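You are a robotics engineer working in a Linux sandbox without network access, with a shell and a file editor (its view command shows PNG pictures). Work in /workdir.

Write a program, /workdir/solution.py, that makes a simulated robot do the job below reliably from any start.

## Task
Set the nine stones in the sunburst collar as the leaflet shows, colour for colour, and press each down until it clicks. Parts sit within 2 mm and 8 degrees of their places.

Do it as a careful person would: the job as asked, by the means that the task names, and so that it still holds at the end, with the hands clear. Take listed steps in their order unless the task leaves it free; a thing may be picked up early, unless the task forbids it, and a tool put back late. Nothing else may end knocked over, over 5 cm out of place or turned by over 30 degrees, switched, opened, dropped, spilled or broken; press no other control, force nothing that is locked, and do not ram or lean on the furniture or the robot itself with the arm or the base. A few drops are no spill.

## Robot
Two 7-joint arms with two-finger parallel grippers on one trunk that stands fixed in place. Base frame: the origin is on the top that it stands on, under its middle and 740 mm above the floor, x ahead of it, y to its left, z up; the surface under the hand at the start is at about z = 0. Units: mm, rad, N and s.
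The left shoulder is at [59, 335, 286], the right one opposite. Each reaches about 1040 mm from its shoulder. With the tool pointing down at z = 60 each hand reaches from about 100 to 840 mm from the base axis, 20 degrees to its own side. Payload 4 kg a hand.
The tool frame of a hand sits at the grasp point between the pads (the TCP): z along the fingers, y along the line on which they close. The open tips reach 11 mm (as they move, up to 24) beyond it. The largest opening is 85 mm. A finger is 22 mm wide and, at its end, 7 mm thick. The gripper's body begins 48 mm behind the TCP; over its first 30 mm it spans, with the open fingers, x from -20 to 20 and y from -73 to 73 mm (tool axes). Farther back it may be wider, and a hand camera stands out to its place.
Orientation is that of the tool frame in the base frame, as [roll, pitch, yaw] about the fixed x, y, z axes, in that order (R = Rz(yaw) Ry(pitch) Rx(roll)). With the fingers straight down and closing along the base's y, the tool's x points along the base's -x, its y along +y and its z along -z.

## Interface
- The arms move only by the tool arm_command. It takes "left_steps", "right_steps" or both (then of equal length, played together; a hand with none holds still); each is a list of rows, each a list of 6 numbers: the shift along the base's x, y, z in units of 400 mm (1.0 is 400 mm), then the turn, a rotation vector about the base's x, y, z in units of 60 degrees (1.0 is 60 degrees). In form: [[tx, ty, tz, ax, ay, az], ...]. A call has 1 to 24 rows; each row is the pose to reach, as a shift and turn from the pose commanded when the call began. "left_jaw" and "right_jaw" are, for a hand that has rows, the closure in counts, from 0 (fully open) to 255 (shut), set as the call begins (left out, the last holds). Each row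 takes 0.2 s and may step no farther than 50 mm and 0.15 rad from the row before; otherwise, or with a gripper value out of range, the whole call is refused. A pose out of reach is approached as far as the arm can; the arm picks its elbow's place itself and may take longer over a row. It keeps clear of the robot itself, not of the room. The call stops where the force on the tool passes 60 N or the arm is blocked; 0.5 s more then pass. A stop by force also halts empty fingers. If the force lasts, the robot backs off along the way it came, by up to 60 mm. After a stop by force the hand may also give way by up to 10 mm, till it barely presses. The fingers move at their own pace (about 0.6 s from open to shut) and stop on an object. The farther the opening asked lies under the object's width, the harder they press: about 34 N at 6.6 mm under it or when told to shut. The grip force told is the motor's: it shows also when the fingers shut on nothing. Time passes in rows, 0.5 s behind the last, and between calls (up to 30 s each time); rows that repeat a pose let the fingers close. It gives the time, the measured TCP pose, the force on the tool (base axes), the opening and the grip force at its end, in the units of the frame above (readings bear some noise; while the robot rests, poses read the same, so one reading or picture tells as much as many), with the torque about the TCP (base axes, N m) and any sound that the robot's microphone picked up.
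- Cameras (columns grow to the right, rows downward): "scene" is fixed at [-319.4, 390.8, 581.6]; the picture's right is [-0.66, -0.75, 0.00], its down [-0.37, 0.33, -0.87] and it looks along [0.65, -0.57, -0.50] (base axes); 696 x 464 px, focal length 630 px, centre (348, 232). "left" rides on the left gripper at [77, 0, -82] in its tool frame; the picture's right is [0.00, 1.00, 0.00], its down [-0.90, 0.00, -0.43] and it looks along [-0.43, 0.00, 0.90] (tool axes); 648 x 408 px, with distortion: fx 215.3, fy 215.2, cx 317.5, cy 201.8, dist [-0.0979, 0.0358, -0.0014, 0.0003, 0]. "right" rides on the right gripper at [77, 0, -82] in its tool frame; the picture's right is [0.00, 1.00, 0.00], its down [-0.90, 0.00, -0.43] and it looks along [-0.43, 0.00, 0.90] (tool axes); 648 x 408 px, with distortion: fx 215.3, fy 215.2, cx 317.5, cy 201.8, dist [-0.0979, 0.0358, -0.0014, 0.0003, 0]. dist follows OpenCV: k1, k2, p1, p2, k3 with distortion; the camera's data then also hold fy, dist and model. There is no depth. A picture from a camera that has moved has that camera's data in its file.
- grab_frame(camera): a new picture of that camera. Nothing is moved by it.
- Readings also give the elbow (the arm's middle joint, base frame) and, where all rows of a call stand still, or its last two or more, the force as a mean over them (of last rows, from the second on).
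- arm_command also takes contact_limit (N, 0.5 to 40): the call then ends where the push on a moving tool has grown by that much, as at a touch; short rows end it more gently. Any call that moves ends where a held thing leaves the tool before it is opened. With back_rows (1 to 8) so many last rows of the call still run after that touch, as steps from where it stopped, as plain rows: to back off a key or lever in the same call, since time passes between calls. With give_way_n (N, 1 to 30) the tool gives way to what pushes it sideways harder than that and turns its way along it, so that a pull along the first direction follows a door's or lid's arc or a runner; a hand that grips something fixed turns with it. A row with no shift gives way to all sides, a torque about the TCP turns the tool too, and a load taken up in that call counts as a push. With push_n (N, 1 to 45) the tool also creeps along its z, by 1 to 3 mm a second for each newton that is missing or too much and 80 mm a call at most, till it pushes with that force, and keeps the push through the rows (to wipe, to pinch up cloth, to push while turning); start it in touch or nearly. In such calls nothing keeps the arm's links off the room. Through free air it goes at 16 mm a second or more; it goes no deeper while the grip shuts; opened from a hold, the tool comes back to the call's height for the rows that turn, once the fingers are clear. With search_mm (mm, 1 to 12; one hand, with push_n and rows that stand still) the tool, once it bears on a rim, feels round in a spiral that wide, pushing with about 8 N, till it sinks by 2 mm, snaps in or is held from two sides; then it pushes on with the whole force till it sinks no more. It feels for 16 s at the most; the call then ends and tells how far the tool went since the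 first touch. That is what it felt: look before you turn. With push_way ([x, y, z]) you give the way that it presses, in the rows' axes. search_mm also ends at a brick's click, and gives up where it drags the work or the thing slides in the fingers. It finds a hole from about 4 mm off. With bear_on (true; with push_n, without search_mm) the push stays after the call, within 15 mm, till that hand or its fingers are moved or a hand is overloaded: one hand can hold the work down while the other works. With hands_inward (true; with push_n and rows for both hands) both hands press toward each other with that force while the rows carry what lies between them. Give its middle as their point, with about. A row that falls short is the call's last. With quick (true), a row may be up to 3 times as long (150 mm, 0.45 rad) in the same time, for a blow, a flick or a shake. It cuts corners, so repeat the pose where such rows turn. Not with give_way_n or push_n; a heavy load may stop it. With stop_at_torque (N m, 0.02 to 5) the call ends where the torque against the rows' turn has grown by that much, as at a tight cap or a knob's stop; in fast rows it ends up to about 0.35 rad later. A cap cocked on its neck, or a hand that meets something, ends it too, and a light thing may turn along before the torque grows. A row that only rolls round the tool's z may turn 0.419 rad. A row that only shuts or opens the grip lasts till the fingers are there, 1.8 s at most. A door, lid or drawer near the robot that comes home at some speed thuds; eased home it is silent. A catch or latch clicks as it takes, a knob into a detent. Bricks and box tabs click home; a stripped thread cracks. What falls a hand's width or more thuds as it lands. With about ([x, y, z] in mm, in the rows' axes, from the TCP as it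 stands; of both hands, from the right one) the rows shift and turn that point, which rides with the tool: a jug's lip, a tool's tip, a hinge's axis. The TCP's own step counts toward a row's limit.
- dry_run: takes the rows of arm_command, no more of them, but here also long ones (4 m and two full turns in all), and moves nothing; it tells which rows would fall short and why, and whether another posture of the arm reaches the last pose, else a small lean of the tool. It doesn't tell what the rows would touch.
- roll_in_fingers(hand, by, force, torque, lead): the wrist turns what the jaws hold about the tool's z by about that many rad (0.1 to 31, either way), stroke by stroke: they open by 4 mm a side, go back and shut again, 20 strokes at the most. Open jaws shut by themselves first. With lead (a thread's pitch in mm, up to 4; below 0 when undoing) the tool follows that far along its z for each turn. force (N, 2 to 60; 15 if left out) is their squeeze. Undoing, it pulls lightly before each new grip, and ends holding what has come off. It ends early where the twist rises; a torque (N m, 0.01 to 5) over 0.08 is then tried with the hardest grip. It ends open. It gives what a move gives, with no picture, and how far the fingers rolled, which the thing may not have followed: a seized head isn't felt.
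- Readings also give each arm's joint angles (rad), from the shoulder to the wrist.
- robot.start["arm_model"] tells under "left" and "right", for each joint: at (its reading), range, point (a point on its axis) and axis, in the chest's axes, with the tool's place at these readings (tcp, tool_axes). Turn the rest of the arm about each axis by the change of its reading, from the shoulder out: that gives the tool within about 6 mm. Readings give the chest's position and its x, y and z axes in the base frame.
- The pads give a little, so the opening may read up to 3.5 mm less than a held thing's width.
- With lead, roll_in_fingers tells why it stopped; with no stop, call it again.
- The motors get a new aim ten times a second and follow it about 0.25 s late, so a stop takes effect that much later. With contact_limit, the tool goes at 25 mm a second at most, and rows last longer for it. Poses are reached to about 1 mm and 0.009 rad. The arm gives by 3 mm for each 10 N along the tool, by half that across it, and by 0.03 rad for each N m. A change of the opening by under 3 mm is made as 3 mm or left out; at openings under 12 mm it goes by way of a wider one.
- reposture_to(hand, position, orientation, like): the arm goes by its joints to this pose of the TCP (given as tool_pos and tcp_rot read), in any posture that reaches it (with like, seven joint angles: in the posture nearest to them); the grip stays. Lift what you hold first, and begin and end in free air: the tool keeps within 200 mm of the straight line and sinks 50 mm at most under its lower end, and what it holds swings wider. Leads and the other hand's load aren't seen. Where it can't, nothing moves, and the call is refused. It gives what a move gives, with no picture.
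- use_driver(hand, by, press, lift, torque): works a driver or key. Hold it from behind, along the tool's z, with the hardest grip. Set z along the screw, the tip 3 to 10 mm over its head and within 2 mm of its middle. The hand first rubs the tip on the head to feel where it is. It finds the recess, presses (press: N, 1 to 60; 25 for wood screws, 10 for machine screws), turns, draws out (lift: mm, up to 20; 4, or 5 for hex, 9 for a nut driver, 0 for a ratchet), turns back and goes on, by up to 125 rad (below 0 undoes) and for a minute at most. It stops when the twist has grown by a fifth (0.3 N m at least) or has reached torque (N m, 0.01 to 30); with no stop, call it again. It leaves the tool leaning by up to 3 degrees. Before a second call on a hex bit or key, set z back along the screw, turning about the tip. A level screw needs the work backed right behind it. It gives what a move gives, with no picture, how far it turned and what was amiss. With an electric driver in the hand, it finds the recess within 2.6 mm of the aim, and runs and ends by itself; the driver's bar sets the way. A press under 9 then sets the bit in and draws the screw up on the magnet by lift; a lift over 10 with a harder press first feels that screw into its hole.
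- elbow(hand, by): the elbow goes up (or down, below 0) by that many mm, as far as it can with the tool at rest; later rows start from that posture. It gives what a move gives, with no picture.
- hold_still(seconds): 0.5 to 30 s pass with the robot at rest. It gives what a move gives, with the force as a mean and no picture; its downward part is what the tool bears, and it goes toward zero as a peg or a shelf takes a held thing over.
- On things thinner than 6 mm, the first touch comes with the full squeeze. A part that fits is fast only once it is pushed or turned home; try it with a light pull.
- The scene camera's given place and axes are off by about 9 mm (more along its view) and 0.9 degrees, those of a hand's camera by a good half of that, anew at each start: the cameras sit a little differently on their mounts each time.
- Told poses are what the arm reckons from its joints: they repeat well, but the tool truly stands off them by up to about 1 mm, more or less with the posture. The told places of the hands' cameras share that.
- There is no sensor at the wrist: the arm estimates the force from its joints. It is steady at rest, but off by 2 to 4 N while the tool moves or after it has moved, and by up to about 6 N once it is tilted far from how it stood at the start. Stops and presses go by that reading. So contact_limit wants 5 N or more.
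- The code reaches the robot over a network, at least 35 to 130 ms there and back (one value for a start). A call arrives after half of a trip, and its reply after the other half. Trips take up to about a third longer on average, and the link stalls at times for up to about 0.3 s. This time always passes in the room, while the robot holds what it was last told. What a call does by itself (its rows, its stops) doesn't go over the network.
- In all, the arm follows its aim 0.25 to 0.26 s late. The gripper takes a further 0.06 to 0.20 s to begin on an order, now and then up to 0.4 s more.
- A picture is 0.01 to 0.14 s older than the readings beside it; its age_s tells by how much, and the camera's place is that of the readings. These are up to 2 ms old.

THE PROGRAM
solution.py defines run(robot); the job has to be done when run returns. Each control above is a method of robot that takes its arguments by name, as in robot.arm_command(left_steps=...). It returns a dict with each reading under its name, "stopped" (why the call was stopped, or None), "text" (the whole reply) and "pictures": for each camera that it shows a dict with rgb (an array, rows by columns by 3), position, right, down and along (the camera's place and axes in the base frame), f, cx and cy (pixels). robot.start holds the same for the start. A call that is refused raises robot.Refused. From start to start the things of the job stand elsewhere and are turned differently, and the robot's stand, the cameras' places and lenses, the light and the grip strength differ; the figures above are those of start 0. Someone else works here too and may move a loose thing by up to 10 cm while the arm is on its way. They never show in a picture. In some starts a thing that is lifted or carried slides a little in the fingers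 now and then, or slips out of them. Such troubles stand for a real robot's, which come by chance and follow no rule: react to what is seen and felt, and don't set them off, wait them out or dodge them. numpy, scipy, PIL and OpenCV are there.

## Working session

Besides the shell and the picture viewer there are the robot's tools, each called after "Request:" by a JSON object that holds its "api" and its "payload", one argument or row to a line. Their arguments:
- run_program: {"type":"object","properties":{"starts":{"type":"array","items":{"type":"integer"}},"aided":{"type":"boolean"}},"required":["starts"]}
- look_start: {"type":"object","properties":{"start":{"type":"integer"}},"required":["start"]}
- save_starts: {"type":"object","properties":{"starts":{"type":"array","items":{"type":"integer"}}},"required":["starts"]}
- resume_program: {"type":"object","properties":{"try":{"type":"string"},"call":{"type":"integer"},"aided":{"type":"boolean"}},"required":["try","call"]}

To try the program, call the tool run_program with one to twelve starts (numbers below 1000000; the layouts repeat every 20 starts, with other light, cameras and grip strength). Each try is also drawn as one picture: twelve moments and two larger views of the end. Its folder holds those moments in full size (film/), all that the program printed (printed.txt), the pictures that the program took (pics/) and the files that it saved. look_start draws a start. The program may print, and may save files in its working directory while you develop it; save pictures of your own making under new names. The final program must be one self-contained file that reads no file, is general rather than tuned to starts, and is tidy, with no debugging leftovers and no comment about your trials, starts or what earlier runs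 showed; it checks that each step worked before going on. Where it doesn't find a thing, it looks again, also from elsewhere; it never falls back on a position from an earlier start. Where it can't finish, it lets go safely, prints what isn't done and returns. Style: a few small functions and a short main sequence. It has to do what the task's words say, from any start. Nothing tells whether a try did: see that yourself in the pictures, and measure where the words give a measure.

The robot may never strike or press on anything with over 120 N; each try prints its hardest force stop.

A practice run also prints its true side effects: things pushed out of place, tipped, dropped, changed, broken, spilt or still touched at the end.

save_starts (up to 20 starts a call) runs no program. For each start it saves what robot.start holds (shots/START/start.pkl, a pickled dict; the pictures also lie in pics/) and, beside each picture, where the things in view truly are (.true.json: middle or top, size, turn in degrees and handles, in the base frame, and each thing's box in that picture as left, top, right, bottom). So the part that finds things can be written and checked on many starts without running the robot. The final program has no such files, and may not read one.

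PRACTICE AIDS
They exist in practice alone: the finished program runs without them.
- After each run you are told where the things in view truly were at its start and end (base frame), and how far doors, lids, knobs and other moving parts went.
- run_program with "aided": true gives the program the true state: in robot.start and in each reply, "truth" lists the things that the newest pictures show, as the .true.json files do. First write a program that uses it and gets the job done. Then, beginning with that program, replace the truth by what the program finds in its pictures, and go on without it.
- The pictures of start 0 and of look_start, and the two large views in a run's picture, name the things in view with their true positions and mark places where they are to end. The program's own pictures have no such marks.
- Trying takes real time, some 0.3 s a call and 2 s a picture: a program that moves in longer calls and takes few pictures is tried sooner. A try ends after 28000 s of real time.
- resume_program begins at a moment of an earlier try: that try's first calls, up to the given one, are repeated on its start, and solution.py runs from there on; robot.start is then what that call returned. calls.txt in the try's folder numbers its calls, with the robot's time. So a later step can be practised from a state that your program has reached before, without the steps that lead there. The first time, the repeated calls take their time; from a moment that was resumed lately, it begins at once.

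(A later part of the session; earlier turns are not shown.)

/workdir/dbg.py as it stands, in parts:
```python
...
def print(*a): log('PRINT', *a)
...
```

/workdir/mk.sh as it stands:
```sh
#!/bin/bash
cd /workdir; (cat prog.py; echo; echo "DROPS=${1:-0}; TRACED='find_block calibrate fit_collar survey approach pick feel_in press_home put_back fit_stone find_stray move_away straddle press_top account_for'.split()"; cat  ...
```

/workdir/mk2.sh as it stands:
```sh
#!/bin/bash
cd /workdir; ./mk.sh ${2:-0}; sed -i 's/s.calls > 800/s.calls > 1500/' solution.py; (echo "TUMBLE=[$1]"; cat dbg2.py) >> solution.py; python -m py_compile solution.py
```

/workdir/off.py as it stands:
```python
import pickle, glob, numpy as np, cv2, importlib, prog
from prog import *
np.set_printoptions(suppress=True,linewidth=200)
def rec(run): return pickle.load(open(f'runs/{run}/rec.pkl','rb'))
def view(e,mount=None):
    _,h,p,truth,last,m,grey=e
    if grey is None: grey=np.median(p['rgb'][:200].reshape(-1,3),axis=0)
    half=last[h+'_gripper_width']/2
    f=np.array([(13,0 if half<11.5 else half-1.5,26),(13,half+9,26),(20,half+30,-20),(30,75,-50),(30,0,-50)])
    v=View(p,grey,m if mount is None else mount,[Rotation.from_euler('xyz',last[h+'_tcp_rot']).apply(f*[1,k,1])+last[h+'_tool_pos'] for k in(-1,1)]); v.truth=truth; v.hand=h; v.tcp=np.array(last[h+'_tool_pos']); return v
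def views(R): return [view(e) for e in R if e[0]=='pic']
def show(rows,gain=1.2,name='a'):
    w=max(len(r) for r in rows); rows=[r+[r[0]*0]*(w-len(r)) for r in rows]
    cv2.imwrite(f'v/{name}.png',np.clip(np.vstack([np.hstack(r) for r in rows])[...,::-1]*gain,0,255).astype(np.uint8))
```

Request:
{"api": "run_program", "payload": {
  "starts": [500,501,502,503,504,505,506,507,508,509,510,511]
}}

```text
start 500: the program ran to its end; ended at 485 s after 339 calls; force stops 0; side effects: none; picture: runs/035_start500/film.png
truly, at the start (base frame, mm): round stone middle [365.0, 140.0, 10.0], turned -96.0 degrees; square stone middle [296.0, -271.0, 10.0], turned -115.0 degrees; square stone middle [272.0, 104.0, 10.0], turned -39.0 degrees; square stone middle [196.0, -275.0, 10.0], turned -79.0 degrees; drop stone middle [195.0, -226.0, 10.0], turned -104.0 degrees; drop stone middle [302.0, 169.0, 10.0], turned -73.0 degrees; drop stone middle [245.0, -221.0, 10.0], turned -59.0 degrees; drop stone middle [247.0, -272.0, 10.0], turned -64.0 degrees; drop stone middle [255.0, 152.0, 10.0], turned -48.0 degrees; collar leaflet middle [590.0, -22.0, 133.0], turned -80.0 degrees; spare stone middle [319.0, 122.0, 10.0], turned -84.0 degrees; stone tray middle [310.0, 145.0, 5.0], turned -69.0 degrees; sunburst collar middle [311.0, -55.0, 27.0], turned -90.0 degrees; spare stone middle [297.0, -220.0, 10.0], turned -68.0 degrees; stone tray middle [245.0, -248.0, 5.0], turned -88.0 degrees; spare bead middle [365.0, -381.0, 11.0], turned -90.0 degrees
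truly, at the end (base frame, mm): round stone middle [345.0, -56.0, 33.0], turned -89.0 degrees; square stone middle [326.0, -27.0, 33.0], turned -90.0 degrees; square stone middle [311.0, -56.0, 33.0], turned 0.0 degrees; square stone middle [326.0, -84.0, 33.0], turned 0.0 degrees; drop stone middle [326.0, -116.0, 33.0], turned -89.0 degrees; drop stone middle [295.0, -19.0, 33.0], turned -90.0 degrees; drop stone middle [326.0, 4.0, 33.0], turned -90.0 degrees; drop stone middle [296.0, -93.0, 33.0], turned -91.0 degrees; drop stone middle [284.0, -56.0, 33.0], turned -89.0 degrees; charm bar middle [310.0, -542.0, 94.0], turned -90.0 degrees; sunburst collar middle [311.0, -56.0, 27.0], turned -90.0 degrees; barrel bead middle [265.0, -429.0, 10.0], turned -90.0 degrees; spare stone middle [319.0, 123.0, 10.0], turned -84.0 degrees; spare bead middle [315.0, -429.0, 10.0], turned -90.0 degrees; drum bead middle [265.0, -381.0, 12.0], turned -90.0 degrees; bead tray middle [315.0, -405.0, 5.0], turned -90.0 degrees
Setback: the purple stone doesn't find its seat
Setback: the teal stone had to be laid down again

start 501: the program ran to its end; ended at 346 s after 230 calls; force stops 0; side effects: none; picture: runs/035_start501/film.png
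truly, at the start (base frame, mm): round stone middle [271.0, 194.0, 10.0], turned -127.0 degrees; square stone middle [235.0, -169.0, 10.0], turned -129.0 degrees; square stone middle [173.0, 211.0, 10.0], turned -70.0 degrees; square stone middle [137.0, -149.0, 10.0], turned -93.0 degrees; drop stone middle [148.0, -101.0, 10.0], turned -118.0 degrees; drop stone middle [232.0, 251.0, 10.0], turned -104.0 degrees; drop stone middle [197.0, -108.0, 10.0], turned -73.0 degrees; drop stone middle [187.0, -158.0, 10.0], turned -78.0 degrees; drop stone middle [183.0, 261.0, 10.0], turned -79.0 degrees; collar leaflet middle [521.0, 37.0, 133.0], turned -94.0 degrees; sunburst collar middle [261.0, 45.0, 27.0], turned -90.0 degrees; spare stone middle [248.0, -119.0, 10.0], turned -82.0 degrees; spare stone middle [222.0, 202.0, 10.0], turned -115.0 degrees; stone tray middle [191.0, -134.0, 5.0], turned -102.0 degrees; stone tray middle [226.0, 227.0, 5.0], turned -100.0 degrees; spare bead middle [315.0, -281.0, 11.0], turned -90.0 degrees
truly, at the end (base frame, mm): round stone middle [294.0, 45.0, 33.0], turned -120.0 degrees; square stone middle [276.0, 73.0, 33.0], turned -89.0 degrees; square stone middle [260.0, 44.0, 33.0], turned -89.0 degrees; square stone middle [276.0, 16.0, 33.0], turned -89.0 degrees; drop stone middle [277.0, -16.0, 33.0], turned -88.0 degrees; drop stone middle [246.0, 7.0, 33.0], turned -89.0 degrees; drop stone middle [234.0, 44.0, 33.0], turned -89.0 degrees; drop stone middle [245.0, 81.0, 33.0], turned -90.0 degrees; drop stone middle [275.0, 104.0, 33.0], turned -90.0 degrees; charm bar middle [260.0, -442.0, 94.0], turned -90.0 degrees; sunburst collar middle [261.0, 44.0, 27.0], turned -89.0 degrees; collar leaflet middle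 [521.0, 37.0, 133.0], turned -94.0 degrees; barrel bead middle [265.0, -551.0, 10.0], turned -90.0 degrees; spare stone middle [248.0, -119.0, 10.0], turned -82.0 degrees; bead tray middle [265.0, -575.0, 5.0], turned -90.0 degrees; charm leaflet middle [509.0, -440.0, 133.0], turned -90.0 degrees

start 502: the program ran to its end; ended at 331 s after 224 calls; force stops 0; side effects: none; picture: runs/035_start502/film.png
truly, at the start (base frame, mm): round stone middle [361.0, 125.0, 10.0], turned -129.0 degrees; square stone middle [382.0, -262.0, 10.0], turned -106.0 degrees; square stone middle [263.0, 145.0, 10.0], turned -72.0 degrees; square stone middle [283.0, -281.0, 10.0], turned -70.0 degrees; drop stone middle [275.0, -233.0, 10.0], turned -95.0 degrees; drop stone middle [323.0, 183.0, 10.0], turned -106.0 degrees; drop stone middle [324.0, -221.0, 10.0], turned -51.0 degrees; drop stone middle [333.0, -270.0, 10.0], turned -55.0 degrees; drop stone middle [274.0, 195.0, 10.0], turned -81.0 degrees; spare stone middle [375.0, -212.0, 10.0], turned -59.0 degrees; stone tray middle [328.0, -247.0, 5.0], turned -79.0 degrees; spare bead middle [365.0, -381.0, 11.0], turned -90.0 degrees; collar leaflet middle [572.0, 38.0, 133.0], turned -94.0 degrees; sunburst collar middle [311.0, -55.0, 27.0], turned -90.0 degrees; spare stone middle [312.0, 135.0, 10.0], turned -117.0 degrees; stone tray middle [317.0, 159.0, 5.0], turned -102.0 degrees
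truly, at the end (base frame, mm): round stone middle [345.0, -55.0, 33.0], turned -119.0 degrees; square stone middle [326.0, -27.0, 33.0], turned -90.0 degrees; square stone middle [311.0, -55.0, 33.0], turned -90.0 degrees; square stone middle [327.0, -84.0, 33.0], turned -89.0 degrees; drop stone middle [327.0, -115.0, 33.0], turned -90.0 degrees; drop stone middle [296.0, -92.0, 33.0], turned -90.0 degrees; drop stone middle [284.0, -55.0, 33.0], turned -90.0 degrees; drop stone middle [296.0, -19.0, 33.0], turned -90.0 degrees; drop stone middle [326.0, 5.0, 33.0], turned -89.0 degrees; charm bar middle [310.0, -542.0, 94.0], turned -90.0 degrees; sunburst collar middle [311.0, -55.0, 27.0], turned -90.0 degrees; barrel bead middle [265.0, -429.0, 10.0], turned -90.0 degrees; spare bead middle [315.0, -429.0, 10.0], turned -90.0 degrees; spare stone middle [312.0, 135.0, 10.0], turned -117.0 degrees; collar leaflet middle [572.0, 38.0, 133.0], turned -94.0 degrees; drum bead middle [265.0, -381.0, 12.0], turned -90.0 degrees

start 503: the program ran to its end; ended at 344 s after 224 calls; force stops 0; side effects: none; picture: runs/035_start503/film.png
truly, at the start (base frame, mm): round stone middle [360.0, 166.0, 10.0], turned -108.0 degrees; square stone middle [405.0, -231.0, 10.0], turned -116.0 degrees; square stone middle [262.0, 149.0, 10.0], turned -50.0 degrees; square stone middle [305.0, -233.0, 10.0], turned -80.0 degrees; drop stone middle [305.0, -183.0, 10.0], turned -105.0 degrees; drop stone middle [304.0, 206.0, 10.0], turned -84.0 degrees; drop stone middle [355.0, -180.0, 10.0], turned -61.0 degrees; drop stone middle [356.0, -230.0, 10.0], turned -65.0 degrees; drop stone middle [254.0, 199.0, 10.0], turned -60.0 degrees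; collar leaflet middle [590.0, 90.0, 133.0], turned -99.0 degrees; spare stone middle [407.0, -180.0, 10.0], turned -69.0 degrees; spare stone middle [311.0, 157.0, 10.0], turned -95.0 degrees; stone tray middle [307.0, 182.0, 5.0], turned -80.0 degrees; stone tray middle [355.0, -207.0, 5.0], turned -89.0 degrees; spare bead middle [365.0, -331.0, 11.0], turned -90.0 degrees; sunburst collar middle [311.0, -5.0, 27.0], turned -90.0 degrees
truly, at the end (base frame, mm): round stone middle [345.0, -6.0, 33.0], turned -121.0 degrees; square stone middle [327.0, 23.0, 33.0], turned -90.0 degrees; square stone middle [311.0, -6.0, 33.0], turned -90.0 degrees; square stone middle [327.0, -34.0, 33.0], turned -90.0 degrees; drop stone middle [327.0, -66.0, 33.0], turned -90.0 degrees; drop stone middle [296.0, -42.0, 33.0], turned -90.0 degrees; drop stone middle [284.0, -6.0, 33.0], turned -91.0 degrees; drop stone middle [296.0, 31.0, 33.0], turned -91.0 degrees; drop stone middle [326.0, 55.0, 33.0], turned -90.0 degrees; charm bar middle [310.0, -492.0, 94.0], turned -90.0 degrees; sunburst collar middle [311.0, -6.0, 27.0], turned -90.0 degrees; barrel bead middle [265.0, -379.0, 10.0], turned -90.0 degrees; loop nut middle [265.0, -601.0, 17.0], turned -65.0 degrees; spare bead middle [315.0, -379.0, 10.0], turned -90.0 degrees; spare stone middle [311.0, 158.0, 10.0], turned -95.0 degrees; barrel bead middle [315.0, -601.0, 10.0], turned -90.0 degrees

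start 504: the program ran to its end; ended at 338 s after 226 calls; force stops 0; side effects: none; picture: runs/035_start504/film.png
truly, at the start (base frame, mm): round stone middle [324.0, 127.0, 10.0], turned -118.0 degrees; square stone middle [297.0, -265.0, 10.0], turned -111.0 degrees; square stone middle [224.0, 128.0, 10.0], turned -60.0 degrees; square stone middle [198.0, -276.0, 10.0], turned -74.0 degrees; drop stone middle [194.0, -227.0, 10.0], turned -99.0 degrees; drop stone middle [276.0, 177.0, 10.0], turned -94.0 degrees; drop stone middle [243.0, -219.0, 10.0], turned -55.0 degrees; drop stone middle [249.0, -269.0, 10.0], turned -60.0 degrees; drop stone middle [226.0, 179.0, 10.0], turned -70.0 degrees; collar leaflet middle [521.0, 60.0, 133.0], turned -91.0 degrees; spare stone middle [274.0, 127.0, 10.0], turned -105.0 degrees; stone tray middle [275.0, 152.0, 5.0], turned -90.0 degrees; spare stone middle [295.0, -213.0, 10.0], turned -64.0 degrees; stone tray middle [245.0, -245.0, 5.0], turned -84.0 degrees; spare bead middle [315.0, -381.0, 11.0], turned -90.0 degrees; sunburst collar middle [261.0, -55.0, 27.0], turned -90.0 degrees
truly, at the end (base frame, mm): round stone middle [295.0, -55.0, 33.0], turned -118.0 degrees; square stone middle [276.0, -27.0, 33.0], turned -88.0 degrees; square stone middle [261.0, -56.0, 33.0], turned -90.0 degrees; square stone middle [277.0, -84.0, 33.0], turned 0.0 degrees; drop stone middle [277.0, -116.0, 33.0], turned -90.0 degrees; drop stone middle [246.0, -92.0, 33.0], turned -90.0 degrees; drop stone middle [234.0, -56.0, 33.0], turned -91.0 degrees; drop stone middle [246.0, -19.0, 33.0], turned -91.0 degrees; drop stone middle [276.0, 5.0, 33.0], turned -89.0 degrees; charm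 bar middle [260.0, -542.0, 94.0], turned -90.0 degrees; sunburst collar middle [261.0, -56.0, 27.0], turned -90.0 degrees; collar leaflet middle [521.0, 60.0, 133.0], turned -91.0 degrees; spare bead middle [265.0, -429.0, 10.0], turned -90.0 degrees; barrel bead middle [215.0, -429.0, 10.0], turned -90.0 degrees; ring bead middle [315.0, -429.0, 8.0], turned -90.0 degrees; spare stone middle [274.0, 128.0, 10.0], turned -105.0 degrees

start 505: the program ran to its end; ended at 381 s after 265 calls; force stops 0; side effects: none; picture: runs/035_start505/film.png
truly, at the start (base frame, mm): round stone middle [284.0, 169.0, 10.0], turned -107.0 degrees; square stone middle [412.0, -201.0, 10.0], turned -113.0 degrees; square stone middle [185.0, 151.0, 10.0], turned -50.0 degrees; square stone middle [313.0, -208.0, 10.0], turned -77.0 degrees; drop stone middle [311.0, -159.0, 10.0], turned -102.0 degrees; drop stone middle [227.0, 209.0, 10.0], turned -84.0 degrees; drop stone middle [360.0, -153.0, 10.0], turned -58.0 degrees; drop stone middle [363.0, -203.0, 10.0], turned -62.0 degrees; drop stone middle [177.0, 202.0, 10.0], turned -59.0 degrees; collar leaflet middle [604.0, 41.0, 133.0], turned -90.0 degrees; spare stone middle [412.0, -150.0, 10.0], turned -66.0 degrees; sunburst collar middle [311.0, -5.0, 27.0], turned -90.0 degrees; stone tray middle [361.0, -179.0, 5.0], turned -86.0 degrees; spare stone middle [234.0, 160.0, 10.0], turned -95.0 degrees; stone tray middle [230.0, 185.0, 5.0], turned -80.0 degrees; spare bead middle [365.0, -331.0, 11.0], turned -90.0 degrees
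truly, at the end (base frame, mm): round stone middle [344.0, -5.0, 33.0], turned -121.0 degrees; square stone middle [325.0, 23.0, 33.0], turned -88.0 degrees; square stone middle [310.0, -6.0, 33.0], turned -88.0 degrees; square stone middle [326.0, -34.0, 33.0], turned -89.0 degrees; drop stone middle [327.0, -66.0, 33.0], turned -90.0 degrees; drop stone middle [296.0, -43.0, 33.0], turned -88.0 degrees; drop stone middle [284.0, -6.0, 33.0], turned -89.0 degrees; drop stone middle [295.0, 31.0, 33.0], turned -90.0 degrees; drop stone middle [325.0, 55.0, 33.0], turned -89.0 degrees; charm bar middle [310.0, -492.0, 94.0], turned -90.0 degrees; sunburst collar middle [311.0, -6.0, 27.0], turned -89.0 degrees; barrel bead middle [265.0, -379.0, 10.0], turned -90.0 degrees; spare bead middle [315.0, -379.0, 10.0], turned -90.0 degrees; barrel bead middle [315.0, -601.0, 10.0], turned -90.0 degrees; spare stone middle [413.0, -151.0, 10.0], turned -66.0 degrees; drum bead middle [265.0, -331.0, 12.0], turned -90.0 degrees
Setback: the red stone isn't between the fingers

start 506: the program ran to its end; ended at 354 s after 233 calls; force stops 0; side effects: none; picture: runs/035_start506/film.png
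truly, at the start (base frame, mm): round stone middle [364.0, 201.0, 10.0], turned -104.0 degrees; square stone middle [364.0, -214.0, 10.0], turned -118.0 degrees; square stone middle [267.0, 178.0, 10.0], turned -46.0 degrees; square stone middle [264.0, -213.0, 10.0], turned -82.0 degrees; drop stone middle [266.0, -164.0, 10.0], turned -107.0 degrees; drop stone middle [305.0, 238.0, 10.0], turned -80.0 degrees; drop stone middle [316.0, -162.0, 10.0], turned -62.0 degrees; drop stone middle [315.0, -212.0, 10.0], turned -67.0 degrees; drop stone middle [256.0, 228.0, 10.0], turned -56.0 degrees; collar leaflet middle [580.0, -42.0, 133.0], turned -87.0 degrees; spare stone middle [368.0, -163.0, 10.0], turned -71.0 degrees; stone tray middle [314.0, -189.0, 5.0], turned -91.0 degrees; sunburst collar middle [311.0, -5.0, 27.0], turned -90.0 degrees; stone tray middle [310.0, 214.0, 5.0], turned -76.0 degrees; spare bead middle [365.0, -331.0, 11.0], turned -90.0 degrees; spare stone middle [316.0, 190.0, 10.0], turned -91.0 degrees
truly, at the end (base frame, mm): round stone middle [345.0, -5.0, 33.0], turned -91.0 degrees; square stone middle [326.0, 23.0, 33.0], turned -89.0 degrees; square stone middle [311.0, -6.0, 33.0], turned 0.0 degrees; square stone middle [326.0, -34.0, 33.0], turned -89.0 degrees; drop stone middle [327.0, -66.0, 33.0], turned -90.0 degrees; drop stone middle [296.0, -43.0, 33.0], turned -90.0 degrees; drop stone middle [284.0, -6.0, 33.0], turned -91.0 degrees; drop stone middle [295.0, 31.0, 33.0], turned -91.0 degrees; drop stone middle [325.0, 54.0, 33.0], turned -90.0 degrees; charm bar middle [310.0, -492.0, 94.0], turned -90.0 degrees; sunburst collar middle [311.0, -6.0, 27.0], turned -89.0 degrees; barrel bead middle [265.0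, -379.0, 10.0], turned -90.0 degrees; collar leaflet middle [580.0, -42.0, 133.0], turned -87.0 degrees; spare bead middle [315.0, -379.0, 10.0], turned -90.0 degrees; spare stone middle [368.0, -164.0, 10.0], turned -71.0 degrees; drum bead middle [265.0, -331.0, 12.0], turned -90.0 degrees
Setback: the hand doesn't get lined up with the white stone

start 507: the program ran to its end; ended at 363 s after 247 calls; force stops 0; side effects: none; picture: runs/035_start507/film.png
truly, at the start (base frame, mm): round stone middle [234.0, 92.0, 10.0], turned -117.0 degrees; square stone middle [289.0, -275.0, 10.0], turned -135.0 degrees; square stone middle [134.0, 91.0, 10.0], turned -59.0 degrees; square stone middle [194.0, -244.0, 10.0], turned -99.0 degrees; drop stone middle [210.0, -198.0, 10.0], turned -124.0 degrees; drop stone middle [184.0, 141.0, 10.0], turned -93.0 degrees; drop stone middle [258.0, -211.0, 10.0], turned -80.0 degrees; drop stone middle [243.0, -259.0, 10.0], turned -84.0 degrees; drop stone middle [134.0, 142.0, 10.0], turned -69.0 degrees; collar leaflet middle [498.0, -91.0, 133.0], turned -90.0 degrees; spare stone middle [308.0, -228.0, 10.0], turned -88.0 degrees; stone tray middle [249.0, -236.0, 5.0], turned -108.0 degrees; sunburst collar middle [261.0, -55.0, 27.0], turned -90.0 degrees; spare stone middle [184.0, 92.0, 10.0], turned -104.0 degrees; stone tray middle [183.0, 117.0, 5.0], turned -89.0 degrees; spare bead middle [315.0, -381.0, 11.0], turned -90.0 degrees
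truly, at the end (base frame, mm): round stone middle [295.0, -56.0, 33.0], turned -121.0 degrees; square stone middle [276.0, -27.0, 33.0], turned -180.0 degrees; square stone middle [261.0, -56.0, 33.0], turned -90.0 degrees; square stone middle [276.0, -84.0, 33.0], turned -89.0 degrees; drop stone middle [234.0, -56.0, 33.0], turned -89.0 degrees; drop stone middle [246.0, -93.0, 33.0], turned -89.0 degrees; drop stone middle [276.0, -116.0, 33.0], turned -90.0 degrees; drop stone middle [245.0, -19.0, 33.0], turned -90.0 degrees; drop stone middle [275.0, 4.0, 33.0], turned -88.0 degrees; charm bar middle [260.0, -542.0, 94.0], turned -90.0 degrees; collar leaflet middle [498.0, -91.0, 133.0], turned -90.0 degrees; sunburst collar middle [261.0, -56.0, 27.0], turned -89.0 degrees; spare bead middle [265.0, -429.0, 10.0], turned -90.0 degrees; barrel bead middle [215.0, -429.0, 10.0], turned -90.0 degrees; ring bead middle [315.0, -429.0, 8.0], turned -90.0 degrees; bead tray middle [265.0, -405.0, 5.0], turned -90.0 degrees

start 508: the program ran to its end; ended at 381 s after 255 calls; force stops 0; side effects: none; picture: runs/035_start508/film.png
truly, at the start (base frame, mm): round stone middle [358.0, 138.0, 10.0], turned -121.0 degrees; square stone middle [306.0, -201.0, 10.0], turned -114.0 degrees; square stone middle [258.0, 145.0, 10.0], turned -64.0 degrees; square stone middle [206.0, -206.0, 10.0], turned -78.0 degrees; drop stone middle [205.0, -157.0, 10.0], turned -103.0 degrees; drop stone middle [312.0, 191.0, 10.0], turned -98.0 degrees; drop stone middle [255.0, -152.0, 10.0], turned -59.0 degrees; drop stone middle [257.0, -202.0, 10.0], turned -63.0 degrees; drop stone middle [262.0, 196.0, 10.0], turned -73.0 degrees; collar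 leaflet middle [540.0, 56.0, 133.0], turned -93.0 degrees; spare stone middle [307.0, -150.0, 10.0], turned -67.0 degrees; stone tray middle [309.0, 166.0, 5.0], turned -94.0 degrees; spare stone middle [308.0, 141.0, 10.0], turned -109.0 degrees; stone tray middle [255.0, -178.0, 5.0], turned -87.0 degrees; spare bead middle [315.0, -331.0, 11.0], turned -90.0 degrees; sunburst collar middle [261.0, -5.0, 27.0], turned -90.0 degrees
truly, at the end (base frame, mm): round stone middle [295.0, -6.0, 33.0], turned -121.0 degrees; square stone middle [276.0, 23.0, 33.0], turned -93.0 degrees; square stone middle [261.0, -5.0, 33.0], turned -89.0 degrees; square stone middle [276.0, -34.0, 33.0], turned -92.0 degrees; drop stone middle [275.0, -65.0, 33.0], turned -90.0 degrees; drop stone middle [245.0, -42.0, 33.0], turned -90.0 degrees; drop stone middle [234.0, -5.0, 33.0], turned -91.0 degrees; drop stone middle [246.0, 32.0, 33.0], turned -90.0 degrees; drop stone middle [276.0, 55.0, 33.0], turned -90.0 degrees; charm bar middle [260.0, -492.0, 94.0], turned -90.0 degrees; sunburst collar middle [261.0, -5.0, 27.0], turned -90.0 degrees; collar leaflet middle [540.0, 56.0, 133.0], turned -93.0 degrees; spare stone middle [308.0, 142.0, 10.0], turned -109.0 degrees; spare bead middle [265.0, -379.0, 10.0], turned -90.0 degrees; spare stone middle [308.0, -151.0, 10.0], turned -67.0 degrees; barrel bead middle [215.0, -379.0, 10.0], turned -90.0 degrees
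Setback: the teal stone had to be laid down again

start 509: the program ran to its end; ended at 548 s after 381 calls; force stops 0; side effects: none; picture: runs/035_start509/film.png
truly, at the start (base frame, mm): round stone middle [295.0, 123.0, 10.0], turned -142.0 degrees; square stone middle [249.0, -249.0, 10.0], turned -120.0 degrees; square stone middle [204.0, 165.0, 10.0], turned -85.0 degrees; square stone middle [149.0, -244.0, 10.0], turned -84.0 degrees; drop stone middle [153.0, -195.0, 10.0], turned -109.0 degrees; drop stone middle [271.0, 189.0, 10.0], turned -119.0 degrees; drop stone middle [202.0, -195.0, 10.0], turned -64.0 degrees; drop stone middle [200.0, -245.0, 10.0], turned -69.0 degrees; drop stone middle [226.0, 211.0, 10.0], turned -94.0 degrees; collar leaflet middle [511.0, -75.0, 133.0], turned -94.0 degrees; stone tray middle [260.0, 167.0, 5.0], turned -115.0 degrees; spare stone middle [249.0, 144.0, 10.0], turned -130.0 degrees; spare bead middle [315.0, -381.0, 11.0], turned -90.0 degrees; spare stone middle [254.0, -198.0, 10.0], turned -73.0 degrees; charm leaflet middle [509.0, -540.0, 133.0], turned -90.0 degrees; ring bead middle [315.0, -429.0, 8.0], turned -90.0 degrees
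truly, at the end (base frame, mm): round stone middle [295.0, -56.0, 33.0], turned -152.0 degrees; square stone middle [276.0, -27.0, 33.0], turned -90.0 degrees; square stone middle [261.0, -56.0, 33.0], turned -90.0 degrees; square stone middle [276.0, -84.0, 33.0], turned 0.0 degrees; drop stone middle [276.0, -116.0, 33.0], turned -91.0 degrees; drop stone middle [245.0, -92.0, 33.0], turned -90.0 degrees; drop stone middle [234.0, -56.0, 33.0], turned -92.0 degrees; drop stone middle [246.0, -19.0, 33.0], turned -90.0 degrees; drop stone middle [277.0, 4.0, 33.0], turned -90.0 degrees; charm bar middle [260.0, -542.0, 94.0], turned -90.0 degrees; sunburst collar middle [261.0, -56.0, 27.0], turned -90.0 degrees; collar leaflet middle [511.0, -75.0, 133.0], turned -94.0 degrees; spare bead middle [265.0, -429.0, 10.0], turned -90.0 degrees; barrel bead middle [215.0, -429.0, 10.0], turned -90.0 degrees; ring bead middle [315.0, -429.0, 8.0], turned -90.0 degrees; bead tray middle [265.0, -405.0, 5.0], turned -90.0 degrees
Setback: the teal stone had to be laid down again
Setback: the teal stone doesn't find its seat
Setback: the teal stone doesn't find its seat

start 510: the program ran to its end; ended at 512 s after 338 calls; force stops 0; side effects: none; picture: runs/035_start510/film.png
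truly, at the start (base frame, mm): round stone middle [315.0, 254.0, 10.0], turned -106.0 degrees; square stone middle [374.0, -165.0, 10.0], turned -115.0 degrees; square stone middle [217.0, 234.0, 10.0], turned -48.0 degrees; square stone middle [274.0, -168.0, 10.0], turned -79.0 degrees; drop stone middle [273.0, -119.0, 10.0], turned -104.0 degrees; drop stone middle [257.0, 293.0, 10.0], turned -82.0 degrees; drop stone middle [323.0, -115.0, 10.0], turned -60.0 degrees; drop stone middle [325.0, -165.0, 10.0], turned -64.0 degrees; drop stone middle [208.0, 285.0, 10.0], turned -58.0 degrees; collar leaflet middle [565.0, 25.0, 133.0], turned -80.0 degrees; sunburst collar middle [311.0, 45.0, 27.0], turned -90.0 degrees; spare stone middle [375.0, -114.0, 10.0], turned -68.0 degrees; stone tray middle [323.0, -142.0, 5.0], turned -88.0 degrees; spare stone middle [266.0, 244.0, 10.0], turned -93.0 degrees; stone tray middle [261.0, 269.0, 5.0], turned -78.0 degrees; spare bead middle [365.0, -281.0, 11.0], turned -90.0 degrees
truly, at the end (base frame, mm): round stone middle [345.0, 46.0, 33.0], turned -90.0 degrees; square stone middle [326.0, 74.0, 33.0], turned -91.0 degrees; square stone middle [311.0, 46.0, 33.0], turned -90.0 degrees; square stone middle [326.0, 17.0, 33.0], turned 0.0 degrees; drop stone middle [284.0, 46.0, 33.0], turned -91.0 degrees; drop stone middle [295.0, 9.0, 33.0], turned -89.0 degrees; drop stone middle [326.0, 106.0, 33.0], turned -90.0 degrees; drop stone middle [295.0, 83.0, 33.0], turned -89.0 degrees; drop stone middle [326.0, -14.0, 33.0], turned -89.0 degrees; sunburst collar middle [311.0, 46.0, 27.0], turned -90.0 degrees; collar leaflet middle [565.0, 25.0, 133.0], turned -80.0 degrees; spare stone middle [376.0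, -116.0, 10.0], turned -68.0 degrees; stone tray middle [324.0, -144.0, 5.0], turned -88.0 degrees; stone tray middle [261.0, 271.0, 5.0], turned -78.0 degrees; polishing cloth middle [208.0, 703.0, 16.0], its own corners [[124.0, 737.0, 1.0], [104.0, 655.0, 2.0], [274.0, 705.0, 1.0], [245.0, 828.0, 1.0]], 32% lying open; spare stone middle [266.0, 247.0, 10.0], turned -93.0 degrees
Setback: the teal stone doesn't find its seat
Setback: the teal stone had to be laid down again

start 511: the program ran to its end; ended at 342 s after 243 calls; force stops 0; side effects: none; picture: runs/035_start511/film.png
truly, at the start (base frame, mm): round stone middle [289.0, 168.0, 10.0], turned -85.0 degrees; square stone middle [382.0, -211.0, 10.0], turned -110.0 degrees; square stone middle [204.0, 115.0, 10.0], turned -28.0 degrees; square stone middle [282.0, -223.0, 10.0], turned -74.0 degrees; drop stone middle [278.0, -174.0, 10.0], turned -99.0 degrees; drop stone middle [221.0, 185.0, 10.0], turned -62.0 degrees; drop stone middle [327.0, -166.0, 10.0], turned -55.0 degrees; drop stone middle [333.0, -216.0, 10.0], turned -59.0 degrees; drop stone middle [178.0, 159.0, 10.0], turned -37.0 degrees; collar leaflet middle [546.0, 50.0, 133.0], turned -93.0 degrees; spare stone middle [379.0, -160.0, 10.0], turned -63.0 degrees; spare stone middle [246.0, 142.0, 10.0], turned -73.0 degrees; sunburst collar middle [311.0, -5.0, 27.0], turned -90.0 degrees; stone tray middle [329.0, -192.0, 5.0], turned -83.0 degrees; stone tray middle [233.0, 163.0, 5.0], turned -58.0 degrees; spare bead middle [365.0, -331.0, 11.0], turned -90.0 degrees
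truly, at the end (base frame, mm): round stone middle [345.0, -5.0, 33.0], turned -91.0 degrees; square stone middle [327.0, 23.0, 33.0], turned -91.0 degrees; square stone middle [311.0, -5.0, 33.0], turned 0.0 degrees; square stone middle [327.0, -34.0, 33.0], turned -89.0 degrees; drop stone middle [285.0, -5.0, 33.0], turned -91.0 degrees; drop stone middle [296.0, -42.0, 33.0], turned -90.0 degrees; drop stone middle [327.0, 55.0, 33.0], turned -91.0 degrees; drop stone middle [296.0, 31.0, 33.0], turned -90.0 degrees; drop stone middle [327.0, -65.0, 33.0], turned -90.0 degrees; sunburst collar middle [311.0, -5.0, 27.0], turned -90.0 degrees; collar leaflet middle [546.0, 50.0, 133.0], turned -93.0 degrees; spare stone middle [246.0, 142.0, 10.0], turned -73.0 degrees; spare stone middle [379.0, -161.0, 10.0], turned -63.0 degrees; stone tray middle [233.0, 164.0, 5.0], turned -58.0 degrees; stone tray middle [330.0, -194.0, 5.0], turned -83.0 degrees; polishing cloth middle [209.0, 653.0, 16.0], its own corners [[124.0, 687.0, 1.0], [104.0, 605.0, 2.0], [274.0, 655.0, 1.0], [245.0, 778.0, 1.0]], 32% lying open
Setback: the hand doesn't get lined up with the purple stone
```

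```bash
cd /workdir && head -c 600 runs/035_start508/calls.txt; echo; ls runs/035_start508; python - <<'E'
from off import *
for run in ('033_start423','034_start403','034_start429'):
    R=rec(run); last=None
    print(run)
    seen={}
    for e in R:
        if e[0]=='pic' and e[3]:
            for t in e[3]:
                if t['name']=='drop stone' and t['centre'][2]<20:
                    k=(round(t['centre'][0]/12),round(t['centre'][1]/12),round(t['tilt']/20))
                    if k not in seen: seen[k]=1; print('  pic',e[2]['n'],t['centre'],t['tilt'],t['yaw'])
E
```

```text
1 1.8 s arm_command
2 7.1 s reposture_to
3 8.4 s arm_command
4 11.1 s reposture_to
5 14.5 s arm_command
6 15.9 s arm_command
7 16.0 s grab_frame
8 20.9 s arm_command
9 21.0 s grab_frame
10 23.9 s arm_command
11 24.0 s grab_frame
12 26.9 s arm_command
13 27.0 s grab_frame
14 28.3 s arm_command
15 28.4 s grab_frame
16 30.2 s arm_command
17 30.3 s grab_frame
18 31.2 s arm_command
19 34.6 s arm_command
20 35.4 s arm_command
21 37.2 s arm_command
22 37.3 s grab_frame
23 39.8 s arm_command
24 43.8 s arm_command
25 47.7 s arm_command
26 49.9 s arm_command
27 50.0 s grab_frame
28 54.9 s arm_command
29
calls.txt
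film
film.png
pics
printed.txt
solution.py
033_start423
  pic 0 [305.0, -183.0, 10.0] 0 -105.0
  pic 0 [304.0, 206.0, 10.0] 0 -84.0
  pic 0 [355.0, -180.0, 10.0] 0 -61.0
  pic 0 [356.0, -230.0, 10.0] 0 -65.0
  pic 0 [254.0, 199.0, 10.0] 0 -60.0
  pic 29 [306.0, -185.0, 10.0] 0 -105.0
  pic 37 [127.0, 186.0, 6.0] 90 171.0
  pic 40 [306.0, -186.0, 10.0] 0 -105.0
  pic 51 [361.0, 163.0, 10.0] 90 100.0
  pic 52 [360.0, 166.0, 10.0] 0 -41.0
034_start403
  pic 0 [305.0, -183.0, 10.0] 0 -105.0
  pic 0 [304.0, 206.0, 10.0] 0 -84.0
  pic 0 [355.0, -180.0, 10.0] 0 -61.0
  pic 0 [356.0, -230.0, 10.0] 0 -65.0
  pic 0 [254.0, 199.0, 10.0] 0 -60.0
  pic 29 [306.0, -185.0, 10.0] 0 -105.0
  pic 31 [306.0, -186.0, 10.0] 0 -105.0
  pic 32 [357.0, -234.0, 10.0] 0 -65.0
  pic 36 [357.0, -186.0, 10.0] 0 -60.0
  pic 36 [362.0, -224.0, 10.0] 90 -54.0
  pic 46 [306.0, -227.0, 10.0] 90 80.0
  pic 47 [304.0, -230.0, 10.0] 0 120.0
  pic 48 [305.0, -234.0, 10.0] 0 100.0
  pic 49 [299.0, -230.0, 10.0] 90 -3.0
  pic 53 [305.0, -192.0, 10.0] 0 -106.0
  pic 54 [306.0, -233.0, 10.0] 0 -168.0
  pic 60 [312.0, 193.0, 11.0] 122 68.0
  pic 65 [359.0, 164.0, 11.0] 122 18.0
  pic 66 [358.0, 161.0, 10.0] 0 50.0
  pic 67 [360.0, 165.0, 10.0] 0 75.0
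034_start429
  pic 0 [153.0, -195.0, 10.0] 0 -109.0
  pic 0 [271.0, 189.0, 10.0] 0 -119.0
  pic 0 [202.0, -195.0, 10.0] 0 -64.0
  pic 0 [200.0, -245.0, 10.0] 0 -69.0
  pic 0 [226.0, 211.0, 10.0] 0 -94.0
  pic 37 [176.0, -215.0, 10.0] 0 -111.0
  pic 46 [272.0, -205.0, 10.0] 90 49.0
  pic 55 [191.0, -244.0, 10.0] 180 132.0
  pic 59 [201.0, -253.0, 10.0] 180 172.0
  pic 64 [157.0, -225.0, 11.0] 151 165.0
  pic 67 [147.0, -243.0, 10.0] 180 57.0
  pic 72 [203.0, -199.0, 10.0] 0 -64.0
  pic 72 [158.0, -231.0, 10.0] 180 137.0
  pic 73 [157.0, -237.0, 10.0] 180 107.0
  pic 75 [145.0, -239.0, 11.0] 122 130.0
  pic 76 [167.0, -238.0, 11.0] 151 -90.0
  pic 77 [128.0, -226.0, 10.0] 90 -76.0
  pic 79 [148.0, -244.0, 10.0] 90 -144.0
  pic 84 [174.0, -211.0, 10.0] 0 -114.0
  pic 84 [133.0, -242.0, 10.0] 90 173.0
  pic 85 [130.0, -252.0, 10.0] 180 -56.0
```

```bash
cd /workdir && cp prog.py final_d.py && ./mk2.sh "" 0
```

```text
(no output)
```

Request:
{"api": "run_program", "payload": {
  "starts": [500,508,509,510],
  "aided": true
}}

```text
start 500: the program ran to its end; ended at 690 s after 493 calls; force stops 0; side effects: none; picture: runs/036_start500/film.png
truly, at the start (base frame, mm): round stone middle [365.0, 140.0, 10.0], turned -96.0 degrees; square stone middle [296.0, -271.0, 10.0], turned -115.0 degrees; square stone middle [272.0, 104.0, 10.0], turned -39.0 degrees; square stone middle [196.0, -275.0, 10.0], turned -79.0 degrees; drop stone middle [195.0, -226.0, 10.0], turned -104.0 degrees; drop stone middle [302.0, 169.0, 10.0], turned -73.0 degrees; drop stone middle [245.0, -221.0, 10.0], turned -59.0 degrees; drop stone middle [247.0, -272.0, 10.0], turned -64.0 degrees; drop stone middle [255.0, 152.0, 10.0], turned -48.0 degrees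; collar leaflet middle [590.0, -22.0, 133.0], turned -80.0 degrees; spare stone middle [319.0, 122.0, 10.0], turned -84.0 degrees; stone tray middle [310.0, 145.0, 5.0], turned -69.0 degrees; sunburst collar middle [311.0, -55.0, 27.0], turned -90.0 degrees; spare stone middle [297.0, -220.0, 10.0], turned -68.0 degrees; stone tray middle [245.0, -248.0, 5.0], turned -88.0 degrees; spare bead middle [365.0, -381.0, 11.0], turned -90.0 degrees
truly, at the end (base frame, mm): round stone middle [345.0, -56.0, 33.0], turned -89.0 degrees; square stone middle [326.0, -27.0, 33.0], turned -89.0 degrees; square stone middle [311.0, -56.0, 33.0], turned 1.0 degrees; square stone middle [326.0, -84.0, 33.0], turned 1.0 degrees; drop stone middle [284.0, -56.0, 33.0], turned -91.0 degrees; drop stone middle [296.0, -93.0, 33.0], turned -90.0 degrees; drop stone middle [326.0, -116.0, 33.0], turned -91.0 degrees; drop stone middle [295.0, -19.0, 33.0], turned -91.0 degrees; drop stone middle [325.0, 4.0, 33.0], turned -91.0 degrees; charm bar middle [310.0, -542.0, 94.0], turned -90.0 degrees; sunburst collar middle [311.0, -56.0, 27.0], turned -90.0 degrees; barrel bead middle [265.0, -429.0, 10.0], turned -90.0 degrees; spare stone middle [315.0, 123.0, 10.0], turned -84.0 degrees; spare bead middle [315.0, -429.0, 10.0], turned -90.0 degrees; drum bead middle [265.0, -381.0, 12.0], turned -90.0 degrees; bead tray middle [315.0, -405.0, 5.0], turned -90.0 degrees

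start 508: the program ran to its end; ended at 481 s after 326 calls; force stops 0; side effects: none; picture: runs/036_start508/film.png
truly, at the start (base frame, mm): round stone middle [358.0, 138.0, 10.0], turned -121.0 degrees; square stone middle [306.0, -201.0, 10.0], turned -114.0 degrees; square stone middle [258.0, 145.0, 10.0], turned -64.0 degrees; square stone middle [206.0, -206.0, 10.0], turned -78.0 degrees; drop stone middle [205.0, -157.0, 10.0], turned -103.0 degrees; drop stone middle [312.0, 191.0, 10.0], turned -98.0 degrees; drop stone middle [255.0, -152.0, 10.0], turned -59.0 degrees; drop stone middle [257.0, -202.0, 10.0], turned -63.0 degrees; drop stone middle [262.0, 196.0, 10.0], turned -73.0 degrees; collar leaflet middle [540.0, 56.0, 133.0], turned -93.0 degrees; spare stone middle [307.0, -150.0, 10.0], turned -67.0 degrees; stone tray middle [309.0, 166.0, 5.0], turned -94.0 degrees; spare stone middle [308.0, 141.0, 10.0], turned -109.0 degrees; stone tray middle [255.0, -178.0, 5.0], turned -87.0 degrees; spare bead middle [315.0, -331.0, 11.0], turned -90.0 degrees; sunburst collar middle [261.0, -5.0, 27.0], turned -90.0 degrees
truly, at the end (base frame, mm): round stone middle [294.0, -5.0, 33.0], turned -121.0 degrees; square stone middle [276.0, 24.0, 33.0], turned -90.0 degrees; square stone middle [260.0, -4.0, 33.0], turned -92.0 degrees; square stone middle [276.0, -33.0, 33.0], turned -90.0 degrees; drop stone middle [234.0, -4.0, 33.0], turned -92.0 degrees; drop stone middle [245.0, 32.0, 33.0], turned -90.0 degrees; drop stone middle [276.0, 56.0, 33.0], turned -91.0 degrees; drop stone middle [245.0, -41.0, 33.0], turned -90.0 degrees; drop stone middle [275.0, -65.0, 33.0], turned -91.0 degrees; sunburst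 collar middle [261.0, -4.0, 27.0], turned -90.0 degrees; collar leaflet middle [540.0, 56.0, 133.0], turned -93.0 degrees; spare stone middle [308.0, 141.0, 10.0], turned -109.0 degrees; spare stone middle [308.0, -153.0, 10.0], turned -67.0 degrees; stone tray middle [309.0, 166.0, 5.0], turned -94.0 degrees; stone tray middle [256.0, -181.0, 5.0], turned -87.0 degrees; polishing cloth middle [159.0, 653.0, 16.0], its own corners [[74.0, 687.0, 1.0], [54.0, 605.0, 2.0], [224.0, 655.0, 1.0], [195.0, 778.0, 1.0]], 32% lying open

start 509: the program ran to its end; ended at 434 s after 298 calls; force stops 0; side effects: none; picture: runs/036_start509/film.png
truly, at the start (base frame, mm): round stone middle [295.0, 123.0, 10.0], turned -142.0 degrees; square stone middle [249.0, -249.0, 10.0], turned -120.0 degrees; square stone middle [204.0, 165.0, 10.0], turned -85.0 degrees; square stone middle [149.0, -244.0, 10.0], turned -84.0 degrees; drop stone middle [153.0, -195.0, 10.0], turned -109.0 degrees; drop stone middle [271.0, 189.0, 10.0], turned -119.0 degrees; drop stone middle [202.0, -195.0, 10.0], turned -64.0 degrees; drop stone middle [200.0, -245.0, 10.0], turned -69.0 degrees; drop stone middle [226.0, 211.0, 10.0], turned -94.0 degrees; collar leaflet middle [511.0, -75.0, 133.0], turned -94.0 degrees; stone tray middle [260.0, 167.0, 5.0], turned -115.0 degrees; spare stone middle [249.0, 144.0, 10.0], turned -130.0 degrees; spare bead middle [315.0, -381.0, 11.0], turned -90.0 degrees; spare stone middle [254.0, -198.0, 10.0], turned -73.0 degrees; charm leaflet middle [509.0, -540.0, 133.0], turned -90.0 degrees; ring bead middle [315.0, -429.0, 8.0], turned -90.0 degrees
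truly, at the end (base frame, mm): round stone middle [295.0, -55.0, 33.0], turned -151.0 degrees; square stone middle [276.0, -27.0, 33.0], turned -90.0 degrees; square stone middle [261.0, -55.0, 33.0], turned -90.0 degrees; square stone middle [276.0, -84.0, 33.0], turned 1.0 degrees; drop stone middle [234.0, -55.0, 33.0], turned -90.0 degrees; drop stone middle [246.0, -92.0, 33.0], turned -88.0 degrees; drop stone middle [276.0, 5.0, 33.0], turned -91.0 degrees; drop stone middle [245.0, -18.0, 33.0], turned -90.0 degrees; drop stone middle [276.0, -115.0, 33.0], turned -91.0 degrees; sunburst collar middle [261.0, -55.0, 27.0], turned -90.0 degrees; collar leaflet middle [511.0, -75.0, 133.0], turned -94.0 degrees; spare stone middle [249.0, 145.0, 10.0], turned -130.0 degrees; polishing cloth middle [159.0, 603.0, 16.0], its own corners [[74.0, 637.0, 1.0], [54.0, 555.0, 2.0], [224.0, 605.0, 1.0], [195.0, 728.0, 1.0]], 32% lying open; stone tray middle [260.0, 168.0, 5.0], turned -115.0 degrees; spare stone middle [255.0, -199.0, 10.0], turned -73.0 degrees; stone tray middle [200.0, -222.0, 5.0], turned -93.0 degrees

start 510: the program ran to its end; ended at 624 s after 423 calls; force stops 0; side effects: none; picture: runs/036_start510/film.png
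truly, at the start (base frame, mm): round stone middle [315.0, 254.0, 10.0], turned -106.0 degrees; square stone middle [374.0, -165.0, 10.0], turned -115.0 degrees; square stone middle [217.0, 234.0, 10.0], turned -48.0 degrees; square stone middle [274.0, -168.0, 10.0], turned -79.0 degrees; drop stone middle [273.0, -119.0, 10.0], turned -104.0 degrees; drop stone middle [257.0, 293.0, 10.0], turned -82.0 degrees; drop stone middle [323.0, -115.0, 10.0], turned -60.0 degrees; drop stone middle [325.0, -165.0, 10.0], turned -64.0 degrees; drop stone middle [208.0, 285.0, 10.0], turned -58.0 degrees; collar leaflet middle [565.0, 25.0, 133.0], turned -80.0 degrees; sunburst collar middle [311.0, 45.0, 27.0], turned -90.0 degrees; spare stone middle [375.0, -114.0, 10.0], turned -68.0 degrees; stone tray middle [323.0, -142.0, 5.0], turned -88.0 degrees; spare stone middle [266.0, 244.0, 10.0], turned -93.0 degrees; stone tray middle [261.0, 269.0, 5.0], turned -78.0 degrees; spare bead middle [365.0, -281.0, 11.0], turned -90.0 degrees
truly, at the end (base frame, mm): round stone middle [345.0, 45.0, 33.0], turned -91.0 degrees; square stone middle [326.0, 74.0, 33.0], turned -90.0 degrees; square stone middle [311.0, 45.0, 33.0], turned -92.0 degrees; square stone middle [326.0, 17.0, 33.0], turned -91.0 degrees; drop stone middle [326.0, 105.0, 33.0], turned -91.0 degrees; drop stone middle [296.0, 82.0, 33.0], turned -90.0 degrees; drop stone middle [326.0, -15.0, 33.0], turned -89.0 degrees; drop stone middle [295.0, 9.0, 33.0], turned -92.0 degrees; drop stone middle [284.0, 46.0, 33.0], turned -89.0 degrees; charm bar middle [310.0, -442.0, 94.0], turned -90.0 degrees; sunburst collar middle [311.0, 45.0, 27.0], turned -90.0 degrees; collar leaflet middle [565.0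, 25.0, 133.0], turned -80.0 degrees; spare stone middle [376.0, -116.0, 10.0], turned -68.0 degrees; barrel bead middle [315.0, -551.0, 10.0], turned -90.0 degrees; stone tray middle [324.0, -144.0, 5.0], turned -88.0 degrees; barrel bead middle [365.0, -551.0, 11.0], turned -90.0 degrees
```

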